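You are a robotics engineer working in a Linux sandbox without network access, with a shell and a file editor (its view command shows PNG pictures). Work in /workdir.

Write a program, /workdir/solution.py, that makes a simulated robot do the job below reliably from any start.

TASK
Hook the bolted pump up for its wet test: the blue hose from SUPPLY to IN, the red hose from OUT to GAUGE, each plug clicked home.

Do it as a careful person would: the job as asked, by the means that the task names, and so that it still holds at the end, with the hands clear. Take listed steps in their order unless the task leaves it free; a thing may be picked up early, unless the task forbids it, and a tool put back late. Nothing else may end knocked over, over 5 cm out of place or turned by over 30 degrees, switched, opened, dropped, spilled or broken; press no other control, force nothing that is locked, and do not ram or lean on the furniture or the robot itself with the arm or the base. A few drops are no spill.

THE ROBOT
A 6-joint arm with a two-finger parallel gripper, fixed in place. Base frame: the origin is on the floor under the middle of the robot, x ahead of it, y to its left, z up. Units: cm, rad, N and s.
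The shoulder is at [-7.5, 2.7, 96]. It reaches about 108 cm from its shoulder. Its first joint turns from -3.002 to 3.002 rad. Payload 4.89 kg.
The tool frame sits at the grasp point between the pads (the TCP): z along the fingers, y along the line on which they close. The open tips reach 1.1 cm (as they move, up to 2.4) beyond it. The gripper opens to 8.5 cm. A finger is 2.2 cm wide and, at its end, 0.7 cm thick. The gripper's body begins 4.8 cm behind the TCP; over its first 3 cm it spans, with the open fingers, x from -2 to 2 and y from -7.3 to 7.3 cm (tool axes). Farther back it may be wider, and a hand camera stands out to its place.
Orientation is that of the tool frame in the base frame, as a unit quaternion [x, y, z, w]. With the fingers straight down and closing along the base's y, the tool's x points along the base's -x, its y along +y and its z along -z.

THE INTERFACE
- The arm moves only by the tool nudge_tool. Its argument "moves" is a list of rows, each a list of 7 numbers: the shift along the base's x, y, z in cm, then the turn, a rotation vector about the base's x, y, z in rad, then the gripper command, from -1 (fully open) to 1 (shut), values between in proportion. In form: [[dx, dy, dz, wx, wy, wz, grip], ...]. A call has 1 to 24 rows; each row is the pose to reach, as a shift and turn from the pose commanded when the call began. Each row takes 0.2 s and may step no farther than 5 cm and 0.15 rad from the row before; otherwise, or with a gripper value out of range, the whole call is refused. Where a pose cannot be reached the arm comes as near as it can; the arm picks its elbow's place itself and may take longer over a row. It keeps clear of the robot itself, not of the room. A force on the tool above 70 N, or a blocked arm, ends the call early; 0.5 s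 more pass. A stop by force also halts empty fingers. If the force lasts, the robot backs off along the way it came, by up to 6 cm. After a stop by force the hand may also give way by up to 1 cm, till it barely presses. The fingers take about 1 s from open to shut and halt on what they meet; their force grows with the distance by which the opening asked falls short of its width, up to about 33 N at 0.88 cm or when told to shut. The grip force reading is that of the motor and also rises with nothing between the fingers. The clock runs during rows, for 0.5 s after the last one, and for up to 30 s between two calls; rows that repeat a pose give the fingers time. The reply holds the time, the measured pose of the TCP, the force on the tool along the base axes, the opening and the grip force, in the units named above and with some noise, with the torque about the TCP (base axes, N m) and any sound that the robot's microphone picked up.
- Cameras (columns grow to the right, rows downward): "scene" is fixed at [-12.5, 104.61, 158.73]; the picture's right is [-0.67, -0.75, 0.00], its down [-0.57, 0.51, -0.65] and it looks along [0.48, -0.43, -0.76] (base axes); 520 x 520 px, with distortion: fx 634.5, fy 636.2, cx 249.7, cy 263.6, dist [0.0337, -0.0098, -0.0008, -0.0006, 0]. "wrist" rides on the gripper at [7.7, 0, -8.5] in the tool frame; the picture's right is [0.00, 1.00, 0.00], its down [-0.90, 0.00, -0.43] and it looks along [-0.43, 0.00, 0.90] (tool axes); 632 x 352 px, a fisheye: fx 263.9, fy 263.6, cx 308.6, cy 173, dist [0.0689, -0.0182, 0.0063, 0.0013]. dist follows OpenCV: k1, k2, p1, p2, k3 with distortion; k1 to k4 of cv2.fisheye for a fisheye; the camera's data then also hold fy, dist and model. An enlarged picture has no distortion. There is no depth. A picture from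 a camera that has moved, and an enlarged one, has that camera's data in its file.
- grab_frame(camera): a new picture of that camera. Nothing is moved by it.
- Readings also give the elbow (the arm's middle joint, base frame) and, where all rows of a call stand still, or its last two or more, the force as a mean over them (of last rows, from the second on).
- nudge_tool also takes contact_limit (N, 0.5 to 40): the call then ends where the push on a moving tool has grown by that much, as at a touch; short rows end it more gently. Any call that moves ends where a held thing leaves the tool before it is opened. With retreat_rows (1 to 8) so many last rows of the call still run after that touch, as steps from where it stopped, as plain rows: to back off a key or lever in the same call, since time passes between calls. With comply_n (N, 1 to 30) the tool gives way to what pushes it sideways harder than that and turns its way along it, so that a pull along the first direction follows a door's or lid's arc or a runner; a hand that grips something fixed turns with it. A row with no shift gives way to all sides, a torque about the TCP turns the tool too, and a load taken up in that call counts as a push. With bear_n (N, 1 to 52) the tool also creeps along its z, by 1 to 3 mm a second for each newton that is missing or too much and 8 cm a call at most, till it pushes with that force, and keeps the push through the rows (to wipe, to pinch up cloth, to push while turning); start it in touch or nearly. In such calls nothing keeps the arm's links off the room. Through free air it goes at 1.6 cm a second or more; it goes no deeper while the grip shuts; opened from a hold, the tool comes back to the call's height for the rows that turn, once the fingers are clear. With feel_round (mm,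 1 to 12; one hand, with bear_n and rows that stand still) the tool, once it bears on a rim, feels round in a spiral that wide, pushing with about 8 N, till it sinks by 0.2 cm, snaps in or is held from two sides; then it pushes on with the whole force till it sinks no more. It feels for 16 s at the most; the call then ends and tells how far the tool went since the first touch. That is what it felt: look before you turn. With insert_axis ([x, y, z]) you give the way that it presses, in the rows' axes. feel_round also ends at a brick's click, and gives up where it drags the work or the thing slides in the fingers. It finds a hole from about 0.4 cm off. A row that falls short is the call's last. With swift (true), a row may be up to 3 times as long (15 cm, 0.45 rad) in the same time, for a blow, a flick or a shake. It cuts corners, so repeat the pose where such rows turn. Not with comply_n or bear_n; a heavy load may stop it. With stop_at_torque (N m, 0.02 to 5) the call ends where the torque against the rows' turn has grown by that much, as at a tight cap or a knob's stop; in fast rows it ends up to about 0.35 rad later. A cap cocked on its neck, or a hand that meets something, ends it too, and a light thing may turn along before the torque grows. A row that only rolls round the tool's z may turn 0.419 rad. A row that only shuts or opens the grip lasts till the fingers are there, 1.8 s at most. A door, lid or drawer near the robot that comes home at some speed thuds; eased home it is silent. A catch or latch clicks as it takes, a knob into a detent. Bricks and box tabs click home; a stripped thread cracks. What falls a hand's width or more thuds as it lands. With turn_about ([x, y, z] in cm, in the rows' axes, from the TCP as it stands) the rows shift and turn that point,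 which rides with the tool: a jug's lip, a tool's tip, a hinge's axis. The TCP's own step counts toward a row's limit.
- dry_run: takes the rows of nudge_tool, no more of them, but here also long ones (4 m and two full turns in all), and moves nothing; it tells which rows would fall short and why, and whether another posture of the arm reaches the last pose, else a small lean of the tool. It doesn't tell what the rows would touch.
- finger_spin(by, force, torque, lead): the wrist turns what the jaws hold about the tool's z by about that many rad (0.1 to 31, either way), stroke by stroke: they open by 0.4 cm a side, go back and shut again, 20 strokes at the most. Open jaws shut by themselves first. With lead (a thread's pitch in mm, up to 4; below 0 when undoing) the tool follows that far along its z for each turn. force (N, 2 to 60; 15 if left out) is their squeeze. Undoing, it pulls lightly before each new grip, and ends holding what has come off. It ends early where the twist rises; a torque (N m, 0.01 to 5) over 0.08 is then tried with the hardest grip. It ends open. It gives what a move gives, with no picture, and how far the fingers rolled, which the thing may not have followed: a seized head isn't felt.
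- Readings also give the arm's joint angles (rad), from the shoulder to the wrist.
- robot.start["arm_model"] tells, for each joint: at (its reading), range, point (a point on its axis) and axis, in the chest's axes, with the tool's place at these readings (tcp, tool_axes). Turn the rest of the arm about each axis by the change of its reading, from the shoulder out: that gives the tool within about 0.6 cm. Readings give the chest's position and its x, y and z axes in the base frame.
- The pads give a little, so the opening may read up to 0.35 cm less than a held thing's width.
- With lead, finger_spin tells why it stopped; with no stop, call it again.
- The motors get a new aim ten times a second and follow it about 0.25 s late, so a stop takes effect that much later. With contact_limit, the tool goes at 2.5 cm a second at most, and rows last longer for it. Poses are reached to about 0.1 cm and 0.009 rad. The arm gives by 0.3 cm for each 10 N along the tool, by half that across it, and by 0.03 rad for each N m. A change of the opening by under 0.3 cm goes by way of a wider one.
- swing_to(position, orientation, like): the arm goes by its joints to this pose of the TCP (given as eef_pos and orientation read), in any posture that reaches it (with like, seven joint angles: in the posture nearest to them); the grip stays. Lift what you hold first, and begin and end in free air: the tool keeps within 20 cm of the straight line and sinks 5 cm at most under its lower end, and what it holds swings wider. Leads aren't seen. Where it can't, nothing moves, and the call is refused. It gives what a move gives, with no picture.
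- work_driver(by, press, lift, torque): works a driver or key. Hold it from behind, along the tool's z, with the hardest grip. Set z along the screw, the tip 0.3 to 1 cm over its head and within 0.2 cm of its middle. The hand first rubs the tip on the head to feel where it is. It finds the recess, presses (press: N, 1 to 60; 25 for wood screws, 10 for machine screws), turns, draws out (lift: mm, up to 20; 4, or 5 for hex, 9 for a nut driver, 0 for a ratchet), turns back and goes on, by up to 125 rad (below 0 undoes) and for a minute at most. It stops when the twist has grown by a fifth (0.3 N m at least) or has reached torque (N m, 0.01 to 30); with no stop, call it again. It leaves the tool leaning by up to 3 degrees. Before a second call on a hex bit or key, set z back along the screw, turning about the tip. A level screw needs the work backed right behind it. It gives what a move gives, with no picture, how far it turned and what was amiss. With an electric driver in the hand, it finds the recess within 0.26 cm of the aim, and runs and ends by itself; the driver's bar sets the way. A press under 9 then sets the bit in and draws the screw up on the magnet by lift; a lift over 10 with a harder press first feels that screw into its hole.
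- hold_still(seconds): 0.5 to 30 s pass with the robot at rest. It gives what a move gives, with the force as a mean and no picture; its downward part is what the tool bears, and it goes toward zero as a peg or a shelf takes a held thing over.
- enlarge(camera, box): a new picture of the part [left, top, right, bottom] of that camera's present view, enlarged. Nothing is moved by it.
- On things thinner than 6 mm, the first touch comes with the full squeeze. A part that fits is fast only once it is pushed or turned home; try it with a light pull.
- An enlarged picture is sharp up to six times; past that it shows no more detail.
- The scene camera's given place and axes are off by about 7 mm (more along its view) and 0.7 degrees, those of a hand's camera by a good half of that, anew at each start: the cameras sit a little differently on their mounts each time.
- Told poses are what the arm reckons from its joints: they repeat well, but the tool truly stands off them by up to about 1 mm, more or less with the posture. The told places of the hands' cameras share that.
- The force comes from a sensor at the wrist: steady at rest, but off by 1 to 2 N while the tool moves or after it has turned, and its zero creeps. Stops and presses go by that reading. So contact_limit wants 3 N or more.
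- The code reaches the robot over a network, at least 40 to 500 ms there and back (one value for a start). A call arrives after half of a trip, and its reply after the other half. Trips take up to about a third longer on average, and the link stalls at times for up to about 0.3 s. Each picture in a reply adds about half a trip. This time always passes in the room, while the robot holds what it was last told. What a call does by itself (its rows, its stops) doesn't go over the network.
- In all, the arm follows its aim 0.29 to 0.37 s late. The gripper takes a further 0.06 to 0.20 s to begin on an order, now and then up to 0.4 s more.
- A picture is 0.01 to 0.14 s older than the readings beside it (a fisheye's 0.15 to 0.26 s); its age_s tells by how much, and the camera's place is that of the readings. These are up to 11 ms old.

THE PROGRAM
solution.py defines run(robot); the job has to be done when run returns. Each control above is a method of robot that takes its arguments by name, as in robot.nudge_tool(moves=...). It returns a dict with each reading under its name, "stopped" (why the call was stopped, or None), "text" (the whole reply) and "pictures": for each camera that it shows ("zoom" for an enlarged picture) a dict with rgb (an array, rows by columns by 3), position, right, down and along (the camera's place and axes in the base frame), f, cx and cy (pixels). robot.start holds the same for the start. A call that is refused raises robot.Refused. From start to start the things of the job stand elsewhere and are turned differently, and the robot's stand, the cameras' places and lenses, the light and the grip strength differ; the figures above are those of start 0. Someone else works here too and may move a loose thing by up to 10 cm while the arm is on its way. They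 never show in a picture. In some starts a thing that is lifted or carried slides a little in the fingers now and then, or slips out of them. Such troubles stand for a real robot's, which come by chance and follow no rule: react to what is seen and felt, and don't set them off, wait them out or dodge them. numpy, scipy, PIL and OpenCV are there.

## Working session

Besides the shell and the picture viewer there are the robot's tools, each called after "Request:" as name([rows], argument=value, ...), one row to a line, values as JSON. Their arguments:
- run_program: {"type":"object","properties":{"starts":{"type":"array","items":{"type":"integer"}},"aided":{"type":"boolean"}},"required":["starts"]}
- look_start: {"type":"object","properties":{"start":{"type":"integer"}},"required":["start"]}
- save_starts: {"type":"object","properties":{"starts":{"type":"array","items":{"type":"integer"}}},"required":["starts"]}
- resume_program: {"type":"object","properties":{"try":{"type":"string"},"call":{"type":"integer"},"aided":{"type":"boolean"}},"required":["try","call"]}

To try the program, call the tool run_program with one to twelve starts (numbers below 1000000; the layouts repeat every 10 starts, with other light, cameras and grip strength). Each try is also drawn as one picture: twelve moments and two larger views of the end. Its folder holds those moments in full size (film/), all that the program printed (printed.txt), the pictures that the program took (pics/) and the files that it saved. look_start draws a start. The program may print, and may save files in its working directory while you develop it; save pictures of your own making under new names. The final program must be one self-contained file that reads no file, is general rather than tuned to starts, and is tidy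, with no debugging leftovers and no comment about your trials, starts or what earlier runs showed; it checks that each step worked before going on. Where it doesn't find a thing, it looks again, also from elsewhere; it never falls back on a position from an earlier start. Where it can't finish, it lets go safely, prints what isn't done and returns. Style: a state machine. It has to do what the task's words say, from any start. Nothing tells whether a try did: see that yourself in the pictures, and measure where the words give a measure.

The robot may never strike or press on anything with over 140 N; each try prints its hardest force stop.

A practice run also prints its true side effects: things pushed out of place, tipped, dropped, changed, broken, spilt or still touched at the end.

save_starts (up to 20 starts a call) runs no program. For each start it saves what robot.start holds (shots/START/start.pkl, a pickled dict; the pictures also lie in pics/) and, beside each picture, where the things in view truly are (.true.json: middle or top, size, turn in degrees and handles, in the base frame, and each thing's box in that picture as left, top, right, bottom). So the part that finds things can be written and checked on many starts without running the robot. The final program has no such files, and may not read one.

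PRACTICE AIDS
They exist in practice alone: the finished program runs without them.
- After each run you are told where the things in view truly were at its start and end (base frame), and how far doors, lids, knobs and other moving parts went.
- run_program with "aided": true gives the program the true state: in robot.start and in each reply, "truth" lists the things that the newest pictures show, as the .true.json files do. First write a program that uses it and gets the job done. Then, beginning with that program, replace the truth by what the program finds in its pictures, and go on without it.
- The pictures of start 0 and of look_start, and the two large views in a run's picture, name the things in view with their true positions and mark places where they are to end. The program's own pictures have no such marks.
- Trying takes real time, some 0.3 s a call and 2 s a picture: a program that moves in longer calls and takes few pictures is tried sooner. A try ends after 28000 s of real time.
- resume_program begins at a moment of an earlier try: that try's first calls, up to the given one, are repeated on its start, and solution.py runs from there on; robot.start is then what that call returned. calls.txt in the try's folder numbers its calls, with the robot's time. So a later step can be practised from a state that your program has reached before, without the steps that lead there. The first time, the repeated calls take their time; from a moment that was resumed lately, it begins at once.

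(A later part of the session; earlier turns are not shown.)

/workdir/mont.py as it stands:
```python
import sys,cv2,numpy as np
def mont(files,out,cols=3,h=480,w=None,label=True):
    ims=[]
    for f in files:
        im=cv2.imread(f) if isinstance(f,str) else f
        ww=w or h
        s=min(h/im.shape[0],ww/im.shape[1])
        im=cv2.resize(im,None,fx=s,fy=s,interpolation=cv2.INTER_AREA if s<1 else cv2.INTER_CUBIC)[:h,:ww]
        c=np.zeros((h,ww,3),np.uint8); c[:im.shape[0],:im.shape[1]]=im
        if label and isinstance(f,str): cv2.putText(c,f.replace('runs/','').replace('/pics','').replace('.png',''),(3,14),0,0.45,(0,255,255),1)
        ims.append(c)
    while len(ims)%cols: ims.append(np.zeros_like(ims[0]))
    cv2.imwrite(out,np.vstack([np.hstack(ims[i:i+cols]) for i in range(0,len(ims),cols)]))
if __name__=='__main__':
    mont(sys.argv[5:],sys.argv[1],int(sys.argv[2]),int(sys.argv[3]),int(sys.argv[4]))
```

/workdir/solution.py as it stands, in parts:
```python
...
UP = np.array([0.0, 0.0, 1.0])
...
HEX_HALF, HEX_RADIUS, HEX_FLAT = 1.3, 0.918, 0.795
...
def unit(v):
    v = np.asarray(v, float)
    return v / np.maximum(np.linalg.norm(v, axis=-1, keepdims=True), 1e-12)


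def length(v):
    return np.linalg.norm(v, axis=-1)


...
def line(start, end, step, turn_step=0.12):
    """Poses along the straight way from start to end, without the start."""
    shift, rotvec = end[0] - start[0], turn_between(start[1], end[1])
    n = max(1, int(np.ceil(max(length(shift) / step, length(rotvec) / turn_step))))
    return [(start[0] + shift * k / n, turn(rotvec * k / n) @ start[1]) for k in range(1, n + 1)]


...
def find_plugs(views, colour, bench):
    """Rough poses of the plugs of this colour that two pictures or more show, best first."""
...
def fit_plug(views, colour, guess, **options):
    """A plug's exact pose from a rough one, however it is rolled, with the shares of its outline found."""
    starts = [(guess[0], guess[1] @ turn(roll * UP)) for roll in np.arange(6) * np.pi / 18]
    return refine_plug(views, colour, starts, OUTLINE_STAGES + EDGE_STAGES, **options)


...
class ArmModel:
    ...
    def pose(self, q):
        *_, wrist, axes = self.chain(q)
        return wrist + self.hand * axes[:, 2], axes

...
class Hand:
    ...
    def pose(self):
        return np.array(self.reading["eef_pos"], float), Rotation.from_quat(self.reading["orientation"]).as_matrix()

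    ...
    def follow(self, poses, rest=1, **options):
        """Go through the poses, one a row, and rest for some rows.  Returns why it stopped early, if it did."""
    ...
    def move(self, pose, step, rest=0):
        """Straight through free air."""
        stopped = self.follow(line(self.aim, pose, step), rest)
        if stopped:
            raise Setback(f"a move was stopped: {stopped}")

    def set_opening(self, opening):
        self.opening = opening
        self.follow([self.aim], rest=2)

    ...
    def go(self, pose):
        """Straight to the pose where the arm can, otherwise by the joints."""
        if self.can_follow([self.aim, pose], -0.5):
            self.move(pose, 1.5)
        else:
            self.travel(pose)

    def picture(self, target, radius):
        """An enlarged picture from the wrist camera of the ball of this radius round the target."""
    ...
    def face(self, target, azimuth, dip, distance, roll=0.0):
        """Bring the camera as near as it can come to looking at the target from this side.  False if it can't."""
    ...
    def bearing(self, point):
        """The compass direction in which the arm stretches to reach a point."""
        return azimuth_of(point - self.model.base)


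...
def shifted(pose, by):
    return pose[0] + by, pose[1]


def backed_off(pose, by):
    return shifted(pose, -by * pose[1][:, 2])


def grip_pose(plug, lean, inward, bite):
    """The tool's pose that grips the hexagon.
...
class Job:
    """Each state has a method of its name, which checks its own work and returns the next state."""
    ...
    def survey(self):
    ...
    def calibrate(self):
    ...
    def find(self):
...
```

```bash
cd /workdir && cat src/h_job.py dev.py
```

```text
# ---------------------------------------------------------------- the job as a state machine

class State(Enum):
    SURVEY = auto()         # find the row of sockets
    CALIBRATE = auto()      # measure the sockets and the camera's mounting
    FIND = auto()           # find the loose plugs of the next step's hose
    INSPECT = auto()        # look at a plug closely and plan the grip
    GRIP = auto()
    RELAY = auto()          # lay the hose down where the arm gets at it better
    CARRY = auto()
    ALIGN = auto()          # see how the plug sits in the fingers and set it over the bore
    ENTER = auto()          # ease the nose into the bore
    PUSH = auto()           # till it clicks
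    TUG = auto()            # try the plug with a light pull
    RELEASE = auto()
    VERIFY = auto()         # look at all four plugs
    RECOVER = auto()        # after a setback: put down what is held and get clear
    DONE = auto()
    FAILED = auto()


class Job:
    """Each state has a method of its name, which checks its own work and returns the next state."""

    def __init__(self, robot):
        self.robot = robot
        self.hand = Hand(robot)
        self.calibrated = False
        self.seated = set()             # sockets whose plug has clicked home and stood a pull
        self.setbacks = Counter()       # by step
        self.loose_ends = {}            # by colour, where a hose's second plug is expected
        self.plugs = []
        self.views = []                 # close pictures of the plug to grip
        self.plan = None
        self.held = None                # the plug's pose in tool axes
        self.trail = []                 # the corners of the way that the held plug has come
        self.misses = 0                 # tries to seat the plug with this grip that failed

    def run(self):
        state = State.SURVEY
        while state not in (State.DONE, State.FAILED):
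            try:
                state = getattr(self, state.name.lower())()
            except (Setback, self.robot.Refused) as trouble:
                print(f"{state.name}: {trouble}")
                self.setbacks[self.step] += 1
                state = State.RECOVER if self.setbacks[self.step] <= MOST_SETBACKS + 3 else State.FAILED
        for colour, name in STEPS:
            print(f"{colour} plug in {name}: {'clicked home' if name in self.seated else 'NOT DONE'}")

    @property
    def step(self):
        """The colour and socket of the first step that isn't done."""
        return next((step for step in STEPS if step[1] not in self.seated), None)

    @property
    def colour(self):
        return self.step[0]

    @property
    def socket(self):
        return self.hand.bench.sockets[self.step[1]]

    @property
    def anchor(self):
        """The pose of the present hose's seated plug, if it has one."""
        names = [name for colour, name in STEPS if colour == self.colour and name in self.seated]
        return seat_of(self.hand.bench.sockets[names[0]]) if names else None

    def height(self, tool):
        """How far above its seat the tool holds the plug."""
        return absolute(self.held, tool)[0][2] - seat_of(self.socket)[0][2]

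    def at_height(self, height):
        """The pose straight above or below the tool's aim that holds the plug this far above its seat."""
        return shifted(self.hand.aim, (height - self.height(self.hand.aim)) * UP)

    def in_bore(self, plug):
        offset = plug[0] - seat_of(self.socket)[0]
        return length(offset[:2]) < 0.6 and offset[2] < ENTERED and angle(plug[1][:, 2], -UP) < 0.35

    def check_hold(self):
        if not 1.4 < self.hand.width < 2.0:
            raise Setback(f"the fingers hold no plug: they are {self.hand.width:.2f} cm apart")

    def survey(self):
        hand, scene = self.hand, self.robot.start["pictures"]["scene"]
        hand.bench = None
        z = USUAL_BENCH_HEIGHT + SOCKET_HEIGHT
        middle = View(scene).on_level([scene["cx"], scene["cy"]], z - 5) + 5 * UP
        sightings = []
        for ahead, left in SURVEY_SPOTS:
            target = middle + [ahead + 3 * self.setbacks[self.step] % 10, left, 0]
            if hand.face(target, 0.3 * hand.bearing(target), 1.15, 34):
                view = hand.picture(target, 30)
                sightings += [(view.position, ray) for ray in socket_rays(view, z)]
                row = socket_row(socket_candidates(sightings, z))
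                if row:
                    hand.bench = Bench(row)
                    return State.CALIBRATE
        raise Setback("the sockets were not found")

    def calibrate(self):
        hand, rough = self.hand, self.hand.bench.sockets
        names, sightings = [name for _, name in STEPS], []
        for round_by, dip, distance, roll in ((-0.7, 0.9, 14, -0.3), (0.3, 1.1, 28, -1.3), (-0.2, 1.1, 19, 1.3)):
            names.reverse()
            for name in names:
                if hand.face(rough[name], hand.bearing(rough[name]) + round_by, dip, distance, roll):
                    view = hand.picture(rough[name], 3)
                    rim = rim_of(view, rough[name])
                    if rim is not None:
                        sightings.append((name, view, (rim - view.position) @ view.axes))
        counts = Counter(sighting[0] for sighting in sightings)
        if any(counts[name] < 2 for name in names):
            raise Setback("not every socket showed in two close pictures")
        sockets, hand.mount_error = adjust(rough, sightings)
        for spare, neighbour in (("RETURN", "SUPPLY"), ("DRAIN", "GAUGE")):
            sockets[spare] = rough[spare] + sockets[neighbour] - rough[neighbour]
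        hand.bench, self.calibrated = Bench(sockets), True
        return State.FIND

    def lookouts(self):
        """Places to search for the hose's loose plugs, likeliest first, each with the sides to look from."""
        hand, bench = self.hand, self.hand.bench
        back, variation = azimuth_of(bench.back), 0.15 * ((self.setbacks[self.step] + 1) % 3 - 1)
        if self.anchor:
            yield self.loose_ends[self.colour][0], [(back + variation + turned, 0.7) for turned in (0.8, -0.4, 0.2)]
        between = np.mean([bench.sockets[name] for colour, name in STEPS if colour == self.colour], axis=0)
        for ahead, left in ((13, 0), (13, -18), (13, 18), (2, 0), (2, 18), (2, -18), (13, -36), (13, 36)):
            target = between - ahead * bench.back + left * bench.left - (SOCKET_HEIGHT - 1) * UP
            yield target, [(hand.bearing(target) + variation + turned, 1.05) for turned in (0.3, -0.9, -0.3)]

    def find(self):
        hand, anchor = self.hand, self.anchor
        wanted, self.plugs = 1 if anchor else 2, []
        for target, sides in self.lookouts():
            views = []
            for azimuth, dip in sides:
                if hand.face(target, azimuth, dip, 34):
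                    views.append(hand.picture(target, 22))
                for plug in find_plugs(views, self.colour, hand.bench) if len(views) > 1 else []:
                    if all(length(plug[0] - known[0]) > 1.7 for known in self.plugs + [anchor] if known):
                        self.plugs.append(plug)
                if len(self.plugs) >= wanted:
                    del self.plugs[wanted:]
                    return State.INSPECT
        if not self.plugs:
            raise Setback(f"no loose {self.colour} plug was found")
        return State.INSPECT

    def choose_plan(self):
        hand, anchor = self.hand, self.anchor
        if anchor:
            self.loose_ends[self.colour] = self.plugs[0]
            hand.hoses[self.colour] = hose_balls(anchor, self.plugs[0])[:-2]
            plan = plan_plugging(hand, self.colour, self.plugs[0], anchor, self.socket, True)
        else:
            plan = plan_first_plug(hand, self.colour, self.plugs, self.socket)
        if plan is None:
            raise Setback(f"the fingers can't get at the {self.colour} plug")
        return plan

    def measure(self, views, guess):
        plug, shares = fit_plug(views, self.colour, guess, in_socket=self.in_bore(guess))
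        if min(shares) < LEAST_OUTLINE:
            raise Setback("a close picture doesn't show the plug where it was seen before")
        return plug

    def inspect(self):
        hand, close_views = self.hand, {}
        while True:
            self.plan = self.choose_plan()
            chosen = int(np.argmin([length(plug[0] - self.plan.plug[0]) for plug in self.plugs]))
            if chosen in close_views:
                self.views = close_views[chosen]
                self.plugs.insert(0, self.plugs.pop(chosen))
                return State.GRIP
            centre, axes = self.plugs[chosen]
            dip = 1.0 - 0.4 * abs(axes[2, 2])
            close_views[chosen] = [hand.picture(centre, 4) for round_by in (-1.2, 0.3)
                                   if hand.face(centre, hand.bearing(centre) + round_by, dip, 18)]
            if len(close_views[chosen]) < 2:
                raise Setback("the plug can't be seen from two sides")
            self.plugs[chosen] = self.measure(close_views[chosen], self.plugs[chosen])

    def grip(self):
        hand, plan, seen = self.hand, self.plan, self.plugs[0]
        hand.opening = GRIP_OPENING
        hand.travel(backed_off(plan.grip, STAND_OFF))
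        plug = self.measure(self.views + [hand.picture(seen[0], 4)], seen)
        grip = shifted(plan.grip, plug[0] - seen[0])
        hand.follow(line(hand.aim, grip, 0.5), contact_limit=9)
        if length(hand.pose[0] - grip[0]) > 0.6:
            raise Setback("the fingers met something before they were round the plug")
        hand.set_opening(0)
        centre, axes = relative((plug[0], plan.plug[1]), hand.pose)
        self.held, self.trail, self.misses = (centre * [1, 0, 1], axes), [hand.aim], 0
        self.check_hold()
        if self.in_bore(plug):
            return State.PUSH
        return State.RELAY if plan.lay_at else State.CARRY

    def bring(self, corners):
        """Take the held plug through these poses."""
        for corner in corners:
            self.hand.go(corner)
            self.trail.append(corner)
            self.check_hold()

    def put_down(self, pose):
        self.hand.follow(line(self.hand.aim, pose, 0.3), contact_limit=6)

    def relay(self):
        self.bring([shifted(self.hand.aim, 2 * UP), shifted(self.plan.lay_at, 2 * UP)])
        self.put_down(self.plan.lay_at)
        self.let_go()
        return State.FIND

    def carry(self):
        hand = self.hand
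        hand.hoses.pop(self.colour, None)
        if self.anchor:
            self.bring(tethered_way(hand.bench, hand.aim, self.held, self.socket, self.plan.azimuth))
        else:
            self.bring(free_way(hand, hand.aim, self.held, self.socket, self.plan.azimuth))
        return State.ALIGN

    def look_in_hand(self):
        """Measure how the plug sits in the fingers."""
        hand = self.hand
        self.check_hold()
        expected = absolute(self.held, hand.pose)
        plug, share = fit_held_plug(hand.picture(expected[0], 4.5), self.colour, hand.pose, expected, hand.width)
        if share < LEAST_OUTLINE:
            raise Setback("the plug doesn't show clearly between the fingers")
        self.held = relative(plug, hand.pose)
        pad_corner = np.array([FINGER_HALF_WIDTH, 0, finger_reach(hand.width)])
        if (pad_corner - self.held[0]) @ self.held[1][:, 2] > HEX_HALF:
            raise Setback("the plug has slid so that the fingers would meet the socket")

    def align(self):
        hand = self.hand
        hand.move(self.at_height(HOVER), 0.5, rest=1)
        for _ in range(5):
            self.look_in_hand()
            centre, axes = absolute(self.held, hand.aim)
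            tip = centre + NOSE_END * axes[:, 2] - self.socket
            if length(tip[:2]) < 0.13 and tip[2] < 0.9 and angle(axes[:, 2], -UP) < 0.06:
                return State.ENTER
            sides = [azimuth for azimuth, _ in seatings(hand, self.held, self.socket, hand.hoses)
                     if abs(azimuth - self.plan.azimuth) < 0.5]
            if not sides:
                raise Setback("the plug has tipped in the fingers so far that the hand can't stand it upright")
            azimuth = min(sides, key=lambda side: abs(side - self.plan.azimuth))
            hand.move(over_socket(self.held, self.socket, azimuth, NOSE_END - HEX_HALF + 0.6), 1.0, rest=2)
        raise Setback("the plug doesn't come to rest over the bore")

    def try_again(self, trouble):
        """The plug is still in the fingers but not home: set it over the bore anew."""
        self.misses += 1
        if self.misses > 2:
            raise Setback(trouble)
        print(f"{trouble}; trying again")
        return State.ALIGN

    def enter(self):
        hand = self.hand
        hand.follow(line(hand.aim, self.at_height(0.5), 0.1), contact_limit=10)
        self.check_hold()
        if self.height(hand.pose) > ENTERED and self.misses:
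            hand.follow([hand.aim], bear_n=8, feel_round=4, insert_axis=[0, 0, -1])
            hand.aim = hand.pose
        if self.height(hand.pose) > ENTERED:
            return self.try_again("the nose did not enter the bore")
        return State.PUSH

    def push(self):
        hand = self.hand
        for height in (-0.55, -0.8, -1.05, -1.3):       # the arm gives, so these ask for about 17 to 40 N
            hand.move(self.at_height(height), 0.15, rest=2)
            if any(sound in hand.reading.get("heard", "") for sound in CLICKS):
                break
        return State.TUG

    def tug(self):
        hand = self.hand
        home = self.height(hand.pose)
        hand.move(self.at_height(home), 0.3, rest=2)
        slack = hand.force[2]
        for lift in (0.3, 0.45, 0.6):
            hand.move(self.at_height(home + lift), 0.15, rest=2)
            if slack - hand.force[2] > TEST_PULL and self.height(hand.pose) < home + 0.2:
                hand.move(self.at_height(home), 0.3, rest=1)
                return State.RELEASE
        return self.try_again("the plug gave way to a light pull")

    def let_go(self):
        """Open the fingers and draw them back the way they came."""
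        hand = self.hand
        self.held, self.trail = None, []
        hand.set_opening(GRIP_OPENING)
        hand.move(backed_off(hand.aim, STAND_OFF), 1.2)

    def release(self):
        hand, colour, socket, anchor = self.hand, self.colour, self.socket, self.anchor
        if anchor is None:
            self.loose_ends[colour] = standing_plug(hand.bench, socket, arch_azimuth(self.plan.azimuth, self.plan.side))
        hand.hoses[colour] = hose_balls(seat_of(socket), anchor or self.loose_ends[colour])
        self.seated.add(self.step[1])
        self.let_go()
        return State.FIND if self.step else State.VERIFY

    def verify(self):
        hand, bench = self.hand, self.hand.bench
        for colour, name in STEPS[::-1]:
            seat = seat_of(bench.sockets[name])

            def upright(plug):
                return np.concatenate([(plug[0] - seat[0])[:2] / 0.05, plug[1][:2, 2] / 0.02])

            for round_by in (0.3, -0.2, 0.8):
                if hand.face(seat[0], azimuth_of(bench.back) + round_by, 0.4, 22):
                    plug, shares = fit_plug([hand.picture(seat[0], 4)], colour, seat, belief=upright, in_socket=True)
                    if shares[0] >= LEAST_OUTLINE and length(plug[0] - seat[0]) < 0.25:
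                        break
            else:
                self.seated.discard(name)
                raise Setback(f"the {colour} plug doesn't show home in {name}")
        return State.DONE

    def recover(self):
        hand = self.hand
        while self.trail and hand.width > 0.3:
            corner = self.trail.pop()
            if self.trail:
                hand.go(corner)
            else:
                self.put_down(corner)
        self.let_go()
        if self.anchor:
            hand.hoses[self.colour] = hose_balls(self.anchor, self.loose_ends[self.colour])
        if self.setbacks[self.step] > MOST_SETBACKS:
            return State.FAILED
        return State.FIND if self.calibrated else State.SURVEY


def run(robot):
    Job(robot).run()


# ---- development logging
import pickle, time
np.set_printoptions(precision=2,suppress=True,linewidth=200)
LOG=[]
def _keep(tag,views,*x):
    LOG.append((tag,[dict(v.__dict__,rgb=v.rgb.astype(np.uint8)) for v in views])+x)
_fit=fit_plug
_held=fit_held_plug
def fit_held_plug(view,colour,tool,expected,width):
    p,s=_held(view,colour,tool,expected,width);_keep('fit',[view],colour,expected,p,tool,width);h=relative(p,tool)
    print('    held#%d'%(len(LOG)-1),h[0],'lean %.1f'%np.degrees(angle(h[1][:,2],UP)),'share %.2f'%s,'w',width);return p,s
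def fit_plug(views,colour,guess,**o):
    p,s=_fit(views,colour,guess,**o);_keep('fit',views,colour,guess,p,JOB.hand.pose)
    print('    fit#%d'%(len(LOG)-1),p[0],p[1][:,2],'d',p[0]-guess[0],'shares',np.array(s));return p,s
_find=find_plugs
def find_plugs(views,colour,bench):
    P=_find(views,colour,bench);_keep('find',views,colour,P)
    print('    find#%d'%(len(LOG)-1),len(views),*[f'{p[0]}{p[1][:,2]}' for p in P]);return P
_follow=Hand.follow
def follow(self,poses,rest=1,**o):
    st=_follow(self,poses,rest,**o)
    if st or self.reading.get('heard') or STATE[0] in('enter','push','tug'):
        print('    follow',st,self.reading.get('heard'),'F',self.force,'w',self.width,'h %.2f'%JOB.height(self.pose) if JOB.held is not None and JOB.step else '')
    return st
Hand.follow=follow
_travel=Hand.travel
def travel(self,*a,**k):
    if self.opening==0: print('    travel by joints with the plug')
    return _travel(self,*a,**k)
Hand.travel=travel
STATE=['']
def _wrap(name):
    f=getattr(Job,name)
    def g(self):
        STATE[0]=name;t=time.process_time()
        print('[%5.1f]'%self.hand.reading['time_s'],name,self.step)
        r=f(self);h=self.hand
        if name=='calibrate': print('    mount',h.mount_error[:3],np.degrees(h.mount_error[3:]),*[h.bench.sockets[n] for n in SOCKET_NAMES])
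        if name=='inspect':
            p=self.plan;print('    plan cost %.2f lean %.0f'%(p.cost,np.degrees(angle(p.plug[1][:,2],p.grip[1][:,2]))),'tool',p.grip[1][:,2],'az',p.azimuth and round(np.degrees(p.azimuth)),p.side,p.lay_at and p.lay_at[0],'cpu %.1f'%(time.process_time()-t))
        if name in('grip',) and self.held is not None: print('    held',self.held[0],self.held[1][:,2],'w',h.width)
        return r
    setattr(Job,name,g)
for _s in State:
    if hasattr(Job,_s.name.lower()): _wrap(_s.name.lower())
def run(robot):
    global JOB
    JOB=Job(robot)
    import io,contextlib
    buf=io.StringIO()
    try:
        with contextlib.redirect_stdout(buf): JOB.run()
    finally:
        open('dev.txt','w').write(buf.getvalue());print('\n'.join(l for l in buf.getvalue().split('\n') if l and (l[0] not in ' [' or 'relay' in l or 'thud' in l or ' pop' in l) and not l.endswith('clicked home')))
        pickle.dump((JOB.hand.bench and JOB.hand.bench.sockets,JOB.hand.mount_error,LOG),open('log.pkl','wb'))
```

```bash
cd /workdir && cat e8.py; ls runs | tail -30; for s in 0 1 9; do echo == $s; cat runs/020_start$s/printed.txt | head -60; done
```

```text
np.set_printoptions(precision=2,suppress=True,linewidth=200)
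def run(robot):
    J=Job(robot);h=J.hand;J.survey();J.calibrate();J.find();B=h.bench
    p=min(J.plugs,key=lambda q:q[0][0]);out=[]
    for k in range(16):
        op=(0,1.4)[k%2]
        if k==0 or lost:
            V=[h.picture(p[0],8) for rb in (-1.2,.3) if h.face(p[0],h.bearing(p[0])+rb,1.0,18)]
            p=min(find_plugs(V,'blue',B),key=lambda q:length(q[0]-p[0]));p,_=fit_plug(V,'blue',p)
            g=grip_pose(p,np.radians(50),unit(np.cross(p[1][:,2],np.cross(p[1][:,2],UP))),.85);h.opening=4.2
            h.travel(backed_off(g,4));h.move(g,1,1)
        h.set_opening(op);W=[h.width]
        h.follow(line(h.aim,shifted(g,14*UP),1.5),2);W.append(h.width);lost=h.width<1
        if not lost: h.follow(line(h.aim,g,1.5),0);W.append(h.width);lost=h.width<1.7
        h.set_opening(3)
        print('hard' if op==0 else 'soft',W if lost else W[0],end='; ')
004_start7
004_start8
005_start0
005_start13
005_start7
005_start8
006_start1
006_start6
007_start0
008_start0
009_start0
010_start0
011_start0
012_start0
012_start1
012_start2
012_start3
013_start1
014_start0
015_start0
016_start1
017_start1
018_start1
019_start1
020_start0
020_start1
020_start14
020_start17
020_start3
020_start9
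== 0
hard 1.81; soft 1.81; hard 1.81; soft 1.81; hard [1.85, 0.0]; soft 1.81; hard [1.15, 0.0]; soft 1.81; hard [1.81, 0.0]; soft 1.81; hard 1.81; soft 1.81; hard 1.81; soft [1.85, 1.41, 1.45]; hard 1.81; soft [1.85, 1.41, 1.6]; == 1
hard [1.81, 0.0]; soft 1.81; hard 1.85; soft 1.85; hard 1.85; soft 1.85; hard [1.07, 0.0]; soft 1.81; hard 1.85; soft 1.85; hard 1.85; soft 1.85; hard 1.85; soft 1.85; hard 1.85; soft 1.89; == 9
hard [1.8, 0.0]; soft 1.8; hard 1.8; soft [1.84, 1.4, 1.48]; hard 1.8; soft 1.8; hard 1.8; soft 1.8; hard 1.84; soft 1.84; hard 1.84; soft 1.84; hard [1.84, 0.0]; soft 1.8; hard 1.8; soft 1.84; 
```

```bash
cd /workdir && cat show.py ed.py devlib.py; cat e7.py; ls
```

```text
from devlib import *
import sys
def logof(r):
    return pickle.load(open(glob.glob(f'/workdir/runs/{int(r):03d}_*/log.pkl')[0],'rb'))
if __name__=='__main__':
    ims=[]
    for a in sys.argv[1:]:
        r,ks=a.split(':');S,e,L=logof(r)
        for k in ks.split(','):
            E=L[int(k)]
            for d in E[1]:
                v=mkview(d);im=bgr(v)
                if E[0]=='fit': draw_plug(v,E[3],im,(255,0,255));draw_plug(v,E[4],im)
                else:
                    for p in E[3]: draw_plug(v,p,im)
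                cv2.putText(im,f'{r}:{k}',(5,20),0,.7,(255,255,255),2);ims.append(im)
    mont(ims,'v/m.png',min(len(ims),3 if len(ims) in(3,5,6,9) else 4),480,480)
def sub(f,a,b,n=1):
    f='/workdir/src/'+f+'.py';s=open(f).read()
    assert s.count(a)==n,(s.count(a),a)
    open(f,'w').write(s.replace(a,b))
def between(f,a,b,new):
    f='/workdir/src/'+f+'.py';s=open(f).read()
    assert s.count(a)==1,(s.count(a),a)
    i=s.index(a);j=s.index(b,i)
    open(f,'w').write(s[:i]+new+s[j:])
import json,cv2,numpy as np,glob,pickle
exec(''.join(open(f).read() for f in sorted(glob.glob('/workdir/src/*.py'))))
np.set_printoptions(precision=2,suppress=True,linewidth=160)
def load(f,err=np.zeros(6)):
    c=json.load(open(f[:-4]+'.json'));c['rgb']=cv2.imread(f)[:,:,::-1].copy()
    return View(c,err)
def bgr(v): return np.ascontiguousarray(v.rgb[:,:,::-1]).astype(np.uint8)
from mont import mont
def mkview(d):
    v=View.__new__(View);v.__dict__.update(d);v.rgb=v.rgb.astype(np.float32);return v
def draw_plug(v,plug,im=None,col=(0,255,0)):
    im=bgr(v) if im is None else im
    P,W,O=plug_edges((v.position-plug[0])@plug[1])
    for u,o in zip(v.project(plug[0]+P@plug[1].T),O): cv2.circle(im,tuple(np.round(np.clip(u,-3000,3000)*16).astype(int)),24,col if o else (0,255,255),-1,cv2.LINE_AA,4)
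    return im
np.set_printoptions(precision=2,suppress=True,linewidth=200)
def run(robot):
    st=dict(robot.start)
    h=Hand.__new__(Hand);h.robot=robot;h.reading=st;h.aim=h.pose;h.opening=4.2;h.hoses={};h.mount_error=np.zeros(6)
    h.move(shifted(h.aim,FW*np.array([-.58,.81,0])+DZ*UP),1,2);f=h.force
    h.set_opening(OP);print(h.force-f,h.reading['gripper_force'])
    for k in range(10):
        s=h.follow(line(h.aim,shifted(h.aim,1.5*UP),1.5),0);print(h.width,end=' ')
base.py
dev.py
devlib.py
e1.py
e2.py
e3.py
e4.py
e5.py
e6.py
e7.py
e8.py
ed.py
geo.py
m1.py
mont.py
pics
runs
shots
show.py
solution.py
src
start0
t1.py
t10.py
t11.py
t12.py
t13.py
t2.py
t3.py
t4.py
t5.py
t6.py
t7.py
t8.py
t9.py
v
```

View /workdir/start0/pics/000_scene.png

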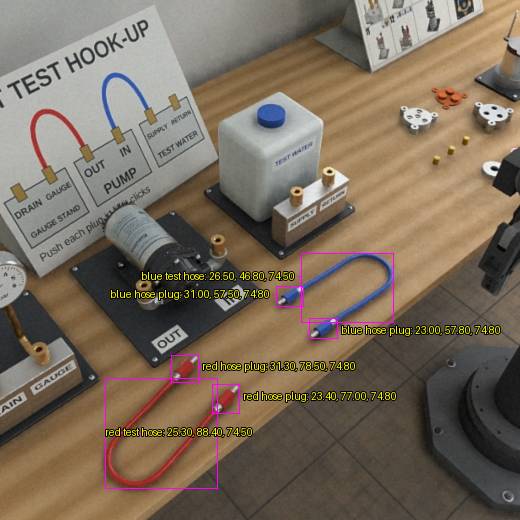

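```bash
cd /workdir && for r in 013_start1 014_start0 015_start0 016_start1 017_start1 018_start1 019_start1 020_start14 020_start3 020_start17; do echo "== $r"; cat runs/$r/printed.txt | cut -c1-900 | head -30; echo; done; ls runs/012_start1; cat runs/012_start1/dev.txt | head -70
```

```text
== 013_start1
40.6 1.81
[28.19 39.44 78.96] 1.81 [-0.1 -0.9 -0.8] 40.6 None
[([27.2, 40.9, 77.2], 90, -167.0), ([33.8, 45.5, 74.8], 90, -171.0)]
[28.19 39.43 81.45] 1.81 [-0.3 -0.4 -0.3] 40.6 None
[([27.2, 40.8, 79.7], 90, -170.0), ([33.8, 45.5, 74.8], 90, -171.0)]
[28.21 39.41 83.95] 0.0 [-0.1 -1.  -0.4] 10.5 None
[([26.7, 42.2, 74.8], 90, 48.0), ([33.8, 45.5, 74.8], 90, 53.0)]
[28.2  39.41 83.95] 0.0 [ 0.  -1.  -0.2] 32.7 stopped in row 1: the held thing left the tool; the commanded pose is now the measured one
[([26.7, 42.2, 74.8], 90, 48.0), ([33.8, 45.5, 74.8], 90, 53.0)]
[28.16 39.41 86.41] 0.0 [ 0.1 -0.1  0.3] 33.4 None
[([26.7, 42.2, 74.8], 90, 48.0), ([33.8, 45.5, 74.8], 90, 53.0)]
[28.17 39.4  88.97] 0.0 [ 0.1 -0.8  0. ] 32.9 None
[([26.7, 42.2, 74.8], 90, 48.0), ([33.8, 45.5, 74.8], 90, 53.0)]
[28.19 39.4  91.47] 0.0 [ 0.3 -0.9  0.2] 32.7 None
[([26.7, 42.2, 74.8], 90, 48.0), ([33.8, 45.5, 74.8], 90, 53.0)]
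[28.2  39.4  93.91] 0.0 [-0.3 -0.4  0.2] 32.8 None
[([26.7, 42.2, 74.8], 90, 48.0), ([33.8, 45.5, 74.8], 90, 53.0)]

== 014_start0
time_s: 127.1
eef_pos: [25.33, 32.29, 98.32]
orientation: [-0.51, 0.853, 0.063, 0.096]
force: [-3.0, 4.9, -5.0]
ft_torque: [-0.39, -0.58, -0.12]
gripper_width: 4.24
gripper_force: 0.1
joint angles: [0.585, -0.405, 0.0, 2.372, 2.166, 1.454, -0.482]
elbow: [-8.29, -8.69, 135.09]
out of reach, approached as far as the arm can: row 4 (row 4: the arm would meet the robot's body; short by 0.4 cm and 0.052 rad)
joints allow a turn about the tool's z of: [3.491, -2.443]
chest position: [0.0, -0.0, 96.0]
chest axes: [[1.0, 0.0, 0.0], [0.0, 1.0, 0.0], [0.0, 0.0, 1.0]]
{'at': [1.37497, 0.06074, 0.0, 1.74899, 1.80973, 1.57097, 1.37497], 'range': [[-2.96706, 2.96706], [-1.65806, 1.95477], [0.0, 0.0], [0.03491, 2.86234], [-1.15192, 4.76475], [-2.96706, 2.96706], [-3.05433, 3.05433]], 'point': [[6.0, 0.0, 0.0], [-7.54, 2.69, 0.0], [-7.54, 2.69, 0.0], [5.82, 2.67, 42.42], [13.23, 40.03, 33.14], [0.77, 42.5, 33.14], [2.72, 52.31, 23.14]], 'axis': [[0.0, 0.0, 1.0], [-0.9809, 0.1946, 0.0], [0.0, 0.0, 0.0], [-0.9809, 0.1946, 0.0], [0.9809, -0.1946, 0.0], [-0.1946, -0.9809, 0.0001], [0.0001, -0.0001, -1.0]], 'slides': [False, False, False, False, False, False, False], 'tcp': [2.72, 52.31, 8.94], 'tool_axes': [[-1.0, 0.0, -0.0001], [0.0, 1.0, -0.0001], [0.0001, -0.0001, -1.0]]}
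[0, 0, 5] would fall short: row 1 (row 1: the arm would meet the robot's body; short by 4.8 cm and 0.0 rad; no clear posture reaches the last pose from here; it does with the tool turned by [-0.227, 0.122, 0.0] rad about the base axes)
[-5, 0, 0] would fall short: row 1 (row 1: the arm would meet the robot's body; short by 5.0 cm and 0.0 rad; no clear posture reaches the last pose from here; it does with the tool turned by [-0.07, 0.244, 0.052] rad about the base axes)
[0, -5, 0] every row is in reach
[0, 0, -5] every row is in reach
[0, 5, 0] every row is in reach

== 015_start0
[ 0.1  -0.8   1.6   0.8   1.57  0.  ] ok
[ 0.1  -0.8   2.    1.2   1.57  0.  ] ok
[ 0.1  -0.8   2.4   1.6   1.57  0.  ] ok
[ 0.6  -0.8   1.6   0.8   1.57  0.  ] (array([ 0.6 , -0.4 ,  1.6 ,  1.2 ,  1.57,  0.  ]), array([ 23.18,  28.01, 125.15]), "the arm would meet the robot's body")
[ 0.6  -0.8   2.    1.2   1.57  0.  ] (array([ 0.6 , -0.4 ,  2.  ,  1.6 ,  1.57,  0.  ]), array([ 25.36,  29.51, 109.8 ]), "the arm would meet the robot's body")
[ 0.6  -0.8   2.4   1.6   1.57  0.  ] (array([ 0.6 , -0.4 ,  2.4 ,  2.  ,  1.57,  0.  ]), array([22.44, 27.51, 94.63]), "the arm would meet the robot's body")
[ 1.1  -0.8   1.6   0.8   1.57  0.  ] (array([ 1.1 , -0.3 ,  1.6 ,  1.3 ,  1.57,  0.  ]), array([ 10.01,  37.47, 122.89]), "the arm would meet the robot's body")
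[ 1.1  -0.8   2.    1.2   1.57  0.  ] (array([ 1.1 , -0.3 ,  2.  ,  1.7 ,  1.57,  0.  ]), array([ 10.51,  38.46, 107.35]), "the arm would meet the robot's body")
[ 1.1  -0.8   2.4   1.6   1.57  0.  ] (array([ 1.1 , -0.3 ,  2.4 ,  2.1 ,  1.57,  0.  ]), array([ 8.23, 33.97, 92.61]), "the arm would meet the robot's body")
[ 1.5  -0.8   1.6   0.8   1.57  0.  ] (array([ 1.5 , -0.25,  1.6 ,  1.35,  1.57,  0.  ]), array([ -4.72,  38.59, 121.56]), "the arm would meet the robot's body")
[ 1.5  -0.8   2.    1.2   1.57  0.  ] (array([ 1.5 , -0.25,  2.  ,  1.75,  1.57,  0.  ]), array([ -4.69,  38.92, 105.99]), "the arm would meet the robot's body")
[ 1.5  -0.8   2.4   1.6   1.57  0.  ] (array([ 1.5 , -0.25,  2.4 ,  2.15,  1.57,  0.  ]), array([-5.1 , 33.17, 91.52]), "the arm would meet the robot's body")
[ 0.6  -0.3   2.8   2.5   1.57  0.  ] (array([ 0.6 , -0.3 ,  2.8 ,  2.5 ,  1.57,  0.  ]), array([15.68, 22.88, 80.99]), "the arm would meet the robot's body")
[ 0.6  -0.3   2.8   3.2   1.57  0.  ] (array([ 0.6 , -0.3 ,  2.8 ,  3.2 ,  1.57,  0.  ]), array([26.6 , 30.35, 93.13]), "the arm would meet the robot's body")
[ 0.6  -0.3   2.8   3.7   1.57  0.  ] (array([ 0.6 , -0.3 ,  2.8 ,  3.7 ,  1.57,  0.  ]), array([ 29.03,  32.01, 105.75]), "the arm would meet the robot's body")
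[ 0.6  -0.3   2.8   1.8   1.57  0.  ] (array([ 0.6 , -0.3 ,  2.6 ,  1.6 ,  1.57,  0.  ]), array([ 5.63, 16.01, 85.53]), "the arm would meet the robot's body")
[0.6  0.   2.8  2.8  1.57 0.  ] (array([0.6 , 0.  , 2.8 , 2.8 , 1.57, 0.  ]), array([17.52, 24.14, 77.36]), "the arm would meet the robot's body")
[0.6  0.   2.8  3.5  1.57 0.  ] (array([0.6 , 0.  , 2.8 , 3.5 , 1.57, 0.  ]), array([28.44, 31.61, 89.5 ]), "the arm would meet the robot's body")
[0.6  0.   2.8  4.   1.57 0.  ] (array([0.6 , 0.  , 2.8 , 4.  , 1.57, 0.  ]), array([ 30.87,  33.27, 102.12]), "the arm would meet the robot's body")
[0.6  0.   2.8  2.1  1.57 0.  ] (array([0.6 , 0.  , 2.65, 1.95, 1.57, 0.  ]), array([ 7.14, 17.04, 78.99]), "the arm would meet the robot's body")
[0.6  0.3  2.8  3.1  1.57 0.  ] (array([0.6 , 0.3 , 2.8 , 3.1 , 1.57, 0.  ]), array([18.39, 24.74, 73.23]), "the arm would meet the robot's body")
[0.6  0.3  2.8  3.8  1.57 0.  ] (array([0.6 , 0.3 , 2.8 , 3.8 , 1.57, 0.  ]), array([29.31, 32.21, 85.37]), "the arm would meet the robot's body")
[0.6  0.3  2.8  4.3  1.57 0.  ] ok
[0.6  0.3  2.8  2.4  1.57 0.  ] (array([0.6 , 0.3 , 2.65, 2.25, 1.57, 0.  ]), array([ 8.4 , 17.9 , 73.16]), "the arm would meet the robot's body")
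[0.6  0.6  2.8  3.4  1.57 0.  ] (array([0.6 , 0.6 , 2.8 , 3.4 , 1.57, 0.  ]), array([18.22, 24.62, 68.98]), "the arm would meet the robot's body")
[0.6  0.6  2.8  4.1  1.57 0.  ] (array([0.6 , 0.6 , 2.8 , 4.1 , 1.57, 0.  ]), array([29.14, 32.09, 81.11]), "the arm would meet the robot's body")
[0.6  0.6  2.8  4.6  1.57 0.  ] (array([0.6 , 0.6 , 2.8 , 4.6 , 1.57, 0.  ]), array([31.57, 33.75, 93.73]), "the arm would meet the robot's body")
[0.6  0.6  2.8  2.7  1.57 0.  ] (array([0.6 , 0.6 , 2.7 , 2.6 , 1.57, 0.  ]), array([ 6.57, 16.65, 67.41]), "the arm would meet the robot's body")

== 016_start1
== 90 0 0.65 0 w 1.78 40.6 [-0.17 -0.01  0.47] [0.13 0.   1.72]
[1.78, 1.78, 1.78, 1.78, 1.78]
[-0.51 -0.01  2.6 ] 77.69085449812835 0.7346938775510204
== 50 0.6 0.8 0 w 1.81 40.4 [-0.18 -1.42  3.2 ] [-0.57  0.04  1.88]
[1.81, 1.81, 1.81, 1.81, 1.81]
[-0.55 -0.09  1.83] 50.211017212639064 0.9259259259259259
== 60 0 0.8 0 w 1.81 41.1 [-0.15 -0.24  1.87] [0.06 0.06 2.21]
[1.81, 1.81, 1.81, 1.81, 1.81]
[ 0.01 -0.07  2.24] 59.71403264247668 1.0
== 40 0 0.8 0 w 1.81 40.9 [-1.01 -0.54  1.99] [-0.29  0.05  2.2 ]
[1.81, 1.81, 1.81, 1.81, 1.81]
[-0.33 -0.07  2.23] 40.61010277658415 0.851063829787234
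== 50 0 0.8 1.4 w 1.81 16.2 [-0.36 -0.32  1.52] [-0.08  0.05  2.25]
[1.81, 1.81, 1.81, 1.81, 1.81]
[-0.16 -0.06  2.29] 51.291109289556516 0.9814814814814815
== 70 0 0.8 0 w 1.81 40.9 [-0.18 -0.67  2.97] [ 0.13 -0.    2.09]
[1.81, 1.81, 1.81, 1.81, 1.81]
[-0.01 -0.06  2.19] 67.0086984574222 0.8979591836734694
== 50 0 0.8 0 w 1.81 40.9 [-0.36 -0.15  2.68] [-0.13  0.04  2.25]
[1.81, 1.81, 1.81, 1.81, 1.81]
[-0.14 -0.06  2.19] 53.4544014739038 0.9814814814814815

== 017_start1
[-0.67 -1.49  3.3 ] 41.3
1.81 1.81 1.81 1.81 0.0 0.0 0.0 0.0 0.0 0.0 

== 018_start1
[-0.3  -1.95  2.78] 16.1
1.81 1.81 1.81 1.81 1.81 1.81 1.81 1.81 1.81 1.81 

== 019_start1
[-0.64 -1.5   2.68] 40.6
1.81 1.81 1.81 1.81 1.81 1.81 1.81 1.81 1.81 1.81 

== 020_start14
hard 1.8; soft [1.8, 1.4, 1.64]; hard 1.8; soft [1.84, 1.4, 1.64]; hard 1.8; soft [1.84, 1.4, 1.64]; hard 1.8; soft 1.8; hard 1.84; soft 1.84; hard 1.84; soft 1.84; hard 1.84; soft [1.84, 1.4, 1.64]; hard 1.8; soft [1.84, 1.4, 1.64]; 

== 020_start3
hard 1.79; soft 1.79; hard 1.79; soft 1.85; hard 1.85; soft 1.85; hard 1.85; soft 1.85; hard 1.85; soft 1.89; hard 1.85; soft 1.85; hard 1.85; soft 1.85; hard 1.85; soft [1.85, 1.4, 1.48]; 

== 020_start17
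hard 1.82; soft 1.82; hard 1.82; soft 1.85; hard 1.85; soft 1.85; hard 1.85; soft 1.88; hard 1.85; soft 1.88; hard 1.85; soft 1.88; hard 1.88; soft 1.88; hard 1.88; soft 1.88; 

calls.txt
dev.txt
film
film.png
log.pkl
pics
printed.txt
solution.py
[  0.0] survey ('blue', 'SUPPLY')
[ 13.3] calibrate ('blue', 'SUPPLY')
    mount [-0.22 -0.25  0.86] [-0.09 -0.05 -0.02] [41.04 29.67 84.53] [40.95 37.22 84.82] [40.95 54.03 84.86] [41.   67.81 84.78] [40.96 84.64 84.78] [40.97 92.3  84.75]
[ 54.1] find ('blue', 'SUPPLY')
    find#0 2 [27.43 40.48 74.52][-0.55  0.83 -0.08] [33.98 45.23 74.5 ][-0.56  0.83 -0.02]
[ 62.7] inspect ('blue', 'SUPPLY')
    fit#1 [27.4  40.55 74.79] [-0.58  0.81  0.01] d [-0.03  0.07  0.27] shares [0.93 0.95]
    plan cost 0.12 lean 50 tool [-0.37  0.53 -0.76] az 60 1.0 None cpu 2.3
[ 70.8] grip ('blue', 'SUPPLY')
    fit#2 [27.4  40.55 74.78] [-0.58  0.81  0.01] d [-0.01 -0.   -0.01] shares [0.83 0.95 1.  ]
    held [-0.04 -0.    2.3 ] [ 0.76 -0.    0.64] w 1.81
[ 84.2] carry ('blue', 'SUPPLY')
    follow stopped in row 9: the held thing left the tool; the commanded pose is now the measured one None F [-0.6 -1.   0.3] w 0.0 h 0.71
CARRY: a move was stopped: stopped in row 9: the held thing left the tool; the commanded pose is now the measured one
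[ 87.8] recover ('blue', 'SUPPLY')
[ 91.6] find ('blue', 'SUPPLY')
    find#3 2 [26.74 41.69 74.6 ][-0.53  0.85 -0.01] [33.94 45.21 74.57][-0.54  0.84 -0.04]
[100.8] inspect ('blue', 'SUPPLY')
    fit#4 [26.77 41.73 74.76] [-0.54  0.84  0.  ] d [0.03 0.04 0.16] shares [0.83 1.  ]
    plan cost 0.07 lean 50 tool [-0.34  0.54 -0.76] az 60 1.0 None cpu 2.0
[108.7] grip ('blue', 'SUPPLY')
    fit#5 [26.75 41.72 74.78] [-0.54  0.84  0.01] d [-0.02 -0.01  0.02] shares [0.85 0.95 1.  ]
    held [-0.16 -0.    2.3 ] [ 0.77 -0.    0.64] w 1.81
[121.6] carry ('blue', 'SUPPLY')
    travel by joints with the plug
CARRY: no clear way leads there
[125.4] recover ('blue', 'SUPPLY')
    follow stopped in row 11: the force on the tool changed by as much as was asked; the commanded pose now lies on the row's line, as far along as the tool got None F [ 0.2 -0.2  0.4] w 1.81 h -11.34
[135.6] find ('blue', 'SUPPLY')
    find#6 2 [26.73 41.65 74.56][-0.49  0.87 -0.05] [33.51 45.13 74.55][-0.54  0.84  0.08]
[144.5] inspect ('blue', 'SUPPLY')
    fit#7 [26.73 41.72 74.79] [-0.51  0.86 -0.  ] d [0.   0.07 0.23] shares [0.73 1.  ]
    plan cost 0.10 lean 50 tool [-0.32  0.56 -0.77] az 60 1.0 None cpu 2.8
[152.6] grip ('blue', 'SUPPLY')
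    fit#8 [26.72 41.71 74.78] [-0.51  0.86  0.01] d [-0.01 -0.01 -0.01] shares [0.73 0.95 0.98]
    held [-0.05  0.    2.28] [ 0.77 -0.    0.64] w 1.81
[166.9] carry ('blue', 'SUPPLY')
    travel by joints with the plug
CARRY: no clear way leads there
[170.7] recover ('blue', 'SUPPLY')
    follow stopped in row 11: the force on the tool changed by as much as was asked; the commanded pose now lies on the row's line, as far along as the tool got None F [-0.1 -0.1  0.7] w 1.81 h -11.34
[181.0] find ('blue', 'SUPPLY')
    find#9 2 [26.63 41.71 74.62][-0.45  0.89 -0.01] [32.99 44.43 74.57][-0.47  0.88 -0.08]
[190.1] inspect ('blue', 'SUPPLY')
    fit#10 [26.66 41.76 74.78] [-0.46  0.89 -0.  ] d [0.03 0.05 0.17] shares [0.71 0.95]
    plan cost 0.10 lean 50 tool [-0.29  0.57 -0.77] az 60 1.0 None cpu 3.7
[199.3] grip ('blue', 'SUPPLY')
    fit#11 [26.66 41.75 74.8 ] [-0.46  0.89 -0.  ] d [-0.01 -0.01  0.01] shares [0.73 0.95 1.  ]
    held [-0.06  0.    2.26] [0.76 0.   0.65] w 1.81
[213.6] carry ('blue', 'SUPPLY')
    travel by joints with the plug
CARRY: no clear way leads there
[217.4] recover ('blue', 'SUPPLY')
[227.6] find ('blue', 'SUPPLY')
    find#12 2 [26.59 41.8  74.56][-0.39  0.92 -0.03] [32.54 44.2  74.57][-0.47  0.88 -0.03]
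[237.7] inspect ('blue', 'SUPPLY')
    fit#13 [26.61 41.79 74.78] [-0.4   0.91  0.01] d [ 0.02 -0.    0.22] shares [0.73 0.93]
    plan cost 0.08 lean 50 tool [-0.26  0.6  -0.76] az 60 1.0 None cpu 3.3
[246.7] grip ('blue', 'SUPPLY')
    fit#14 [26.62 41.79 74.77] [-0.41  0.91  0.01] d [ 0.01 -0.   -0.01] shares [0.84 0.93 0.96]
    held [-0.26  0.    2.34] [0.77 0.   0.64] w 1.81
[260.9] carry ('blue', 'SUPPLY')
    follow stopped in row 8: the held thing left the tool; the commanded pose is now the measured one None F [ 0.2 -0.6  0.5] w 0.0 h 0.39
CARRY: a move was stopped: stopped in row 8: the held thing left the tool; the commanded pose is now the measured one
[264.5] recover ('blue', 'SUPPLY')
blue plug in SUPPLY: NOT DONE
blue plug in IN: NOT DONE
red plug in OUT: NOT DONE
red plug in GAUGE: NOT DONE
```

```bash
cd /workdir && cat > e9.py <<'EOF'
np.set_printoptions(precision=1,suppress=True,linewidth=200)
def run(robot):
    J=Job(robot);h=J.hand;J.survey();J.calibrate();J.find();B=h.bench
    p=min(J.plugs,key=lambda q:q[0][0]);home=None;lost=True
    for k in range(24):
        lean=(90,50)[k%2]
        if lost:
            V=[h.picture(p[0],8) for rb in (-1.2,.3) if h.face(p[0],h.bearing(p[0])+rb,1.0,18)]
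            p=min(find_plugs(V,'blue',B),key=lambda q:length(q[0]-p[0]));p2,_=fit_plug(V,'blue',p)
            if home is not None: print('at',p2[0]-home,end=' ')
            p=p2
        else:
            p,_=fit_plug([h.picture(p[0],5)],'blue',p,belief=lambda q:[(q[0][2]-B.top-HEX_FLAT)/.02,q[1][2,2]/.01])
        home=p[0]
        g=grip_pose(p,np.radians(lean),unit(np.cross(p[1][:,2],np.cross(p[1][:,2],UP))),.72);h.opening=4.2
        h.go(backed_off(g,4));h.move(g,1,1)
        h.set_opening(0);W=h.width
        s=h.follow(line(h.aim,shifted(g,14*UP),1.0),2);lost=h.width<1
        print(f'\n{lean} LOST {W} h {h.pose[0][2]-g[0][2]:.1f}' if lost else f'{lean}:{h.width}',end=' ')
        if not lost:
            h.follow(line(h.aim,g,1.5),0);lost=h.width<1
            if lost: print(f'\nLOST going down h {h.pose[0][2]-g[0][2]:.1f}',end=' ')
        h.set_opening(4.2);h.move(backed_off(h.aim,4),1.5,1)
EOF
cat src/*.py e9.py > solution.py
```

```text
(no output)
```

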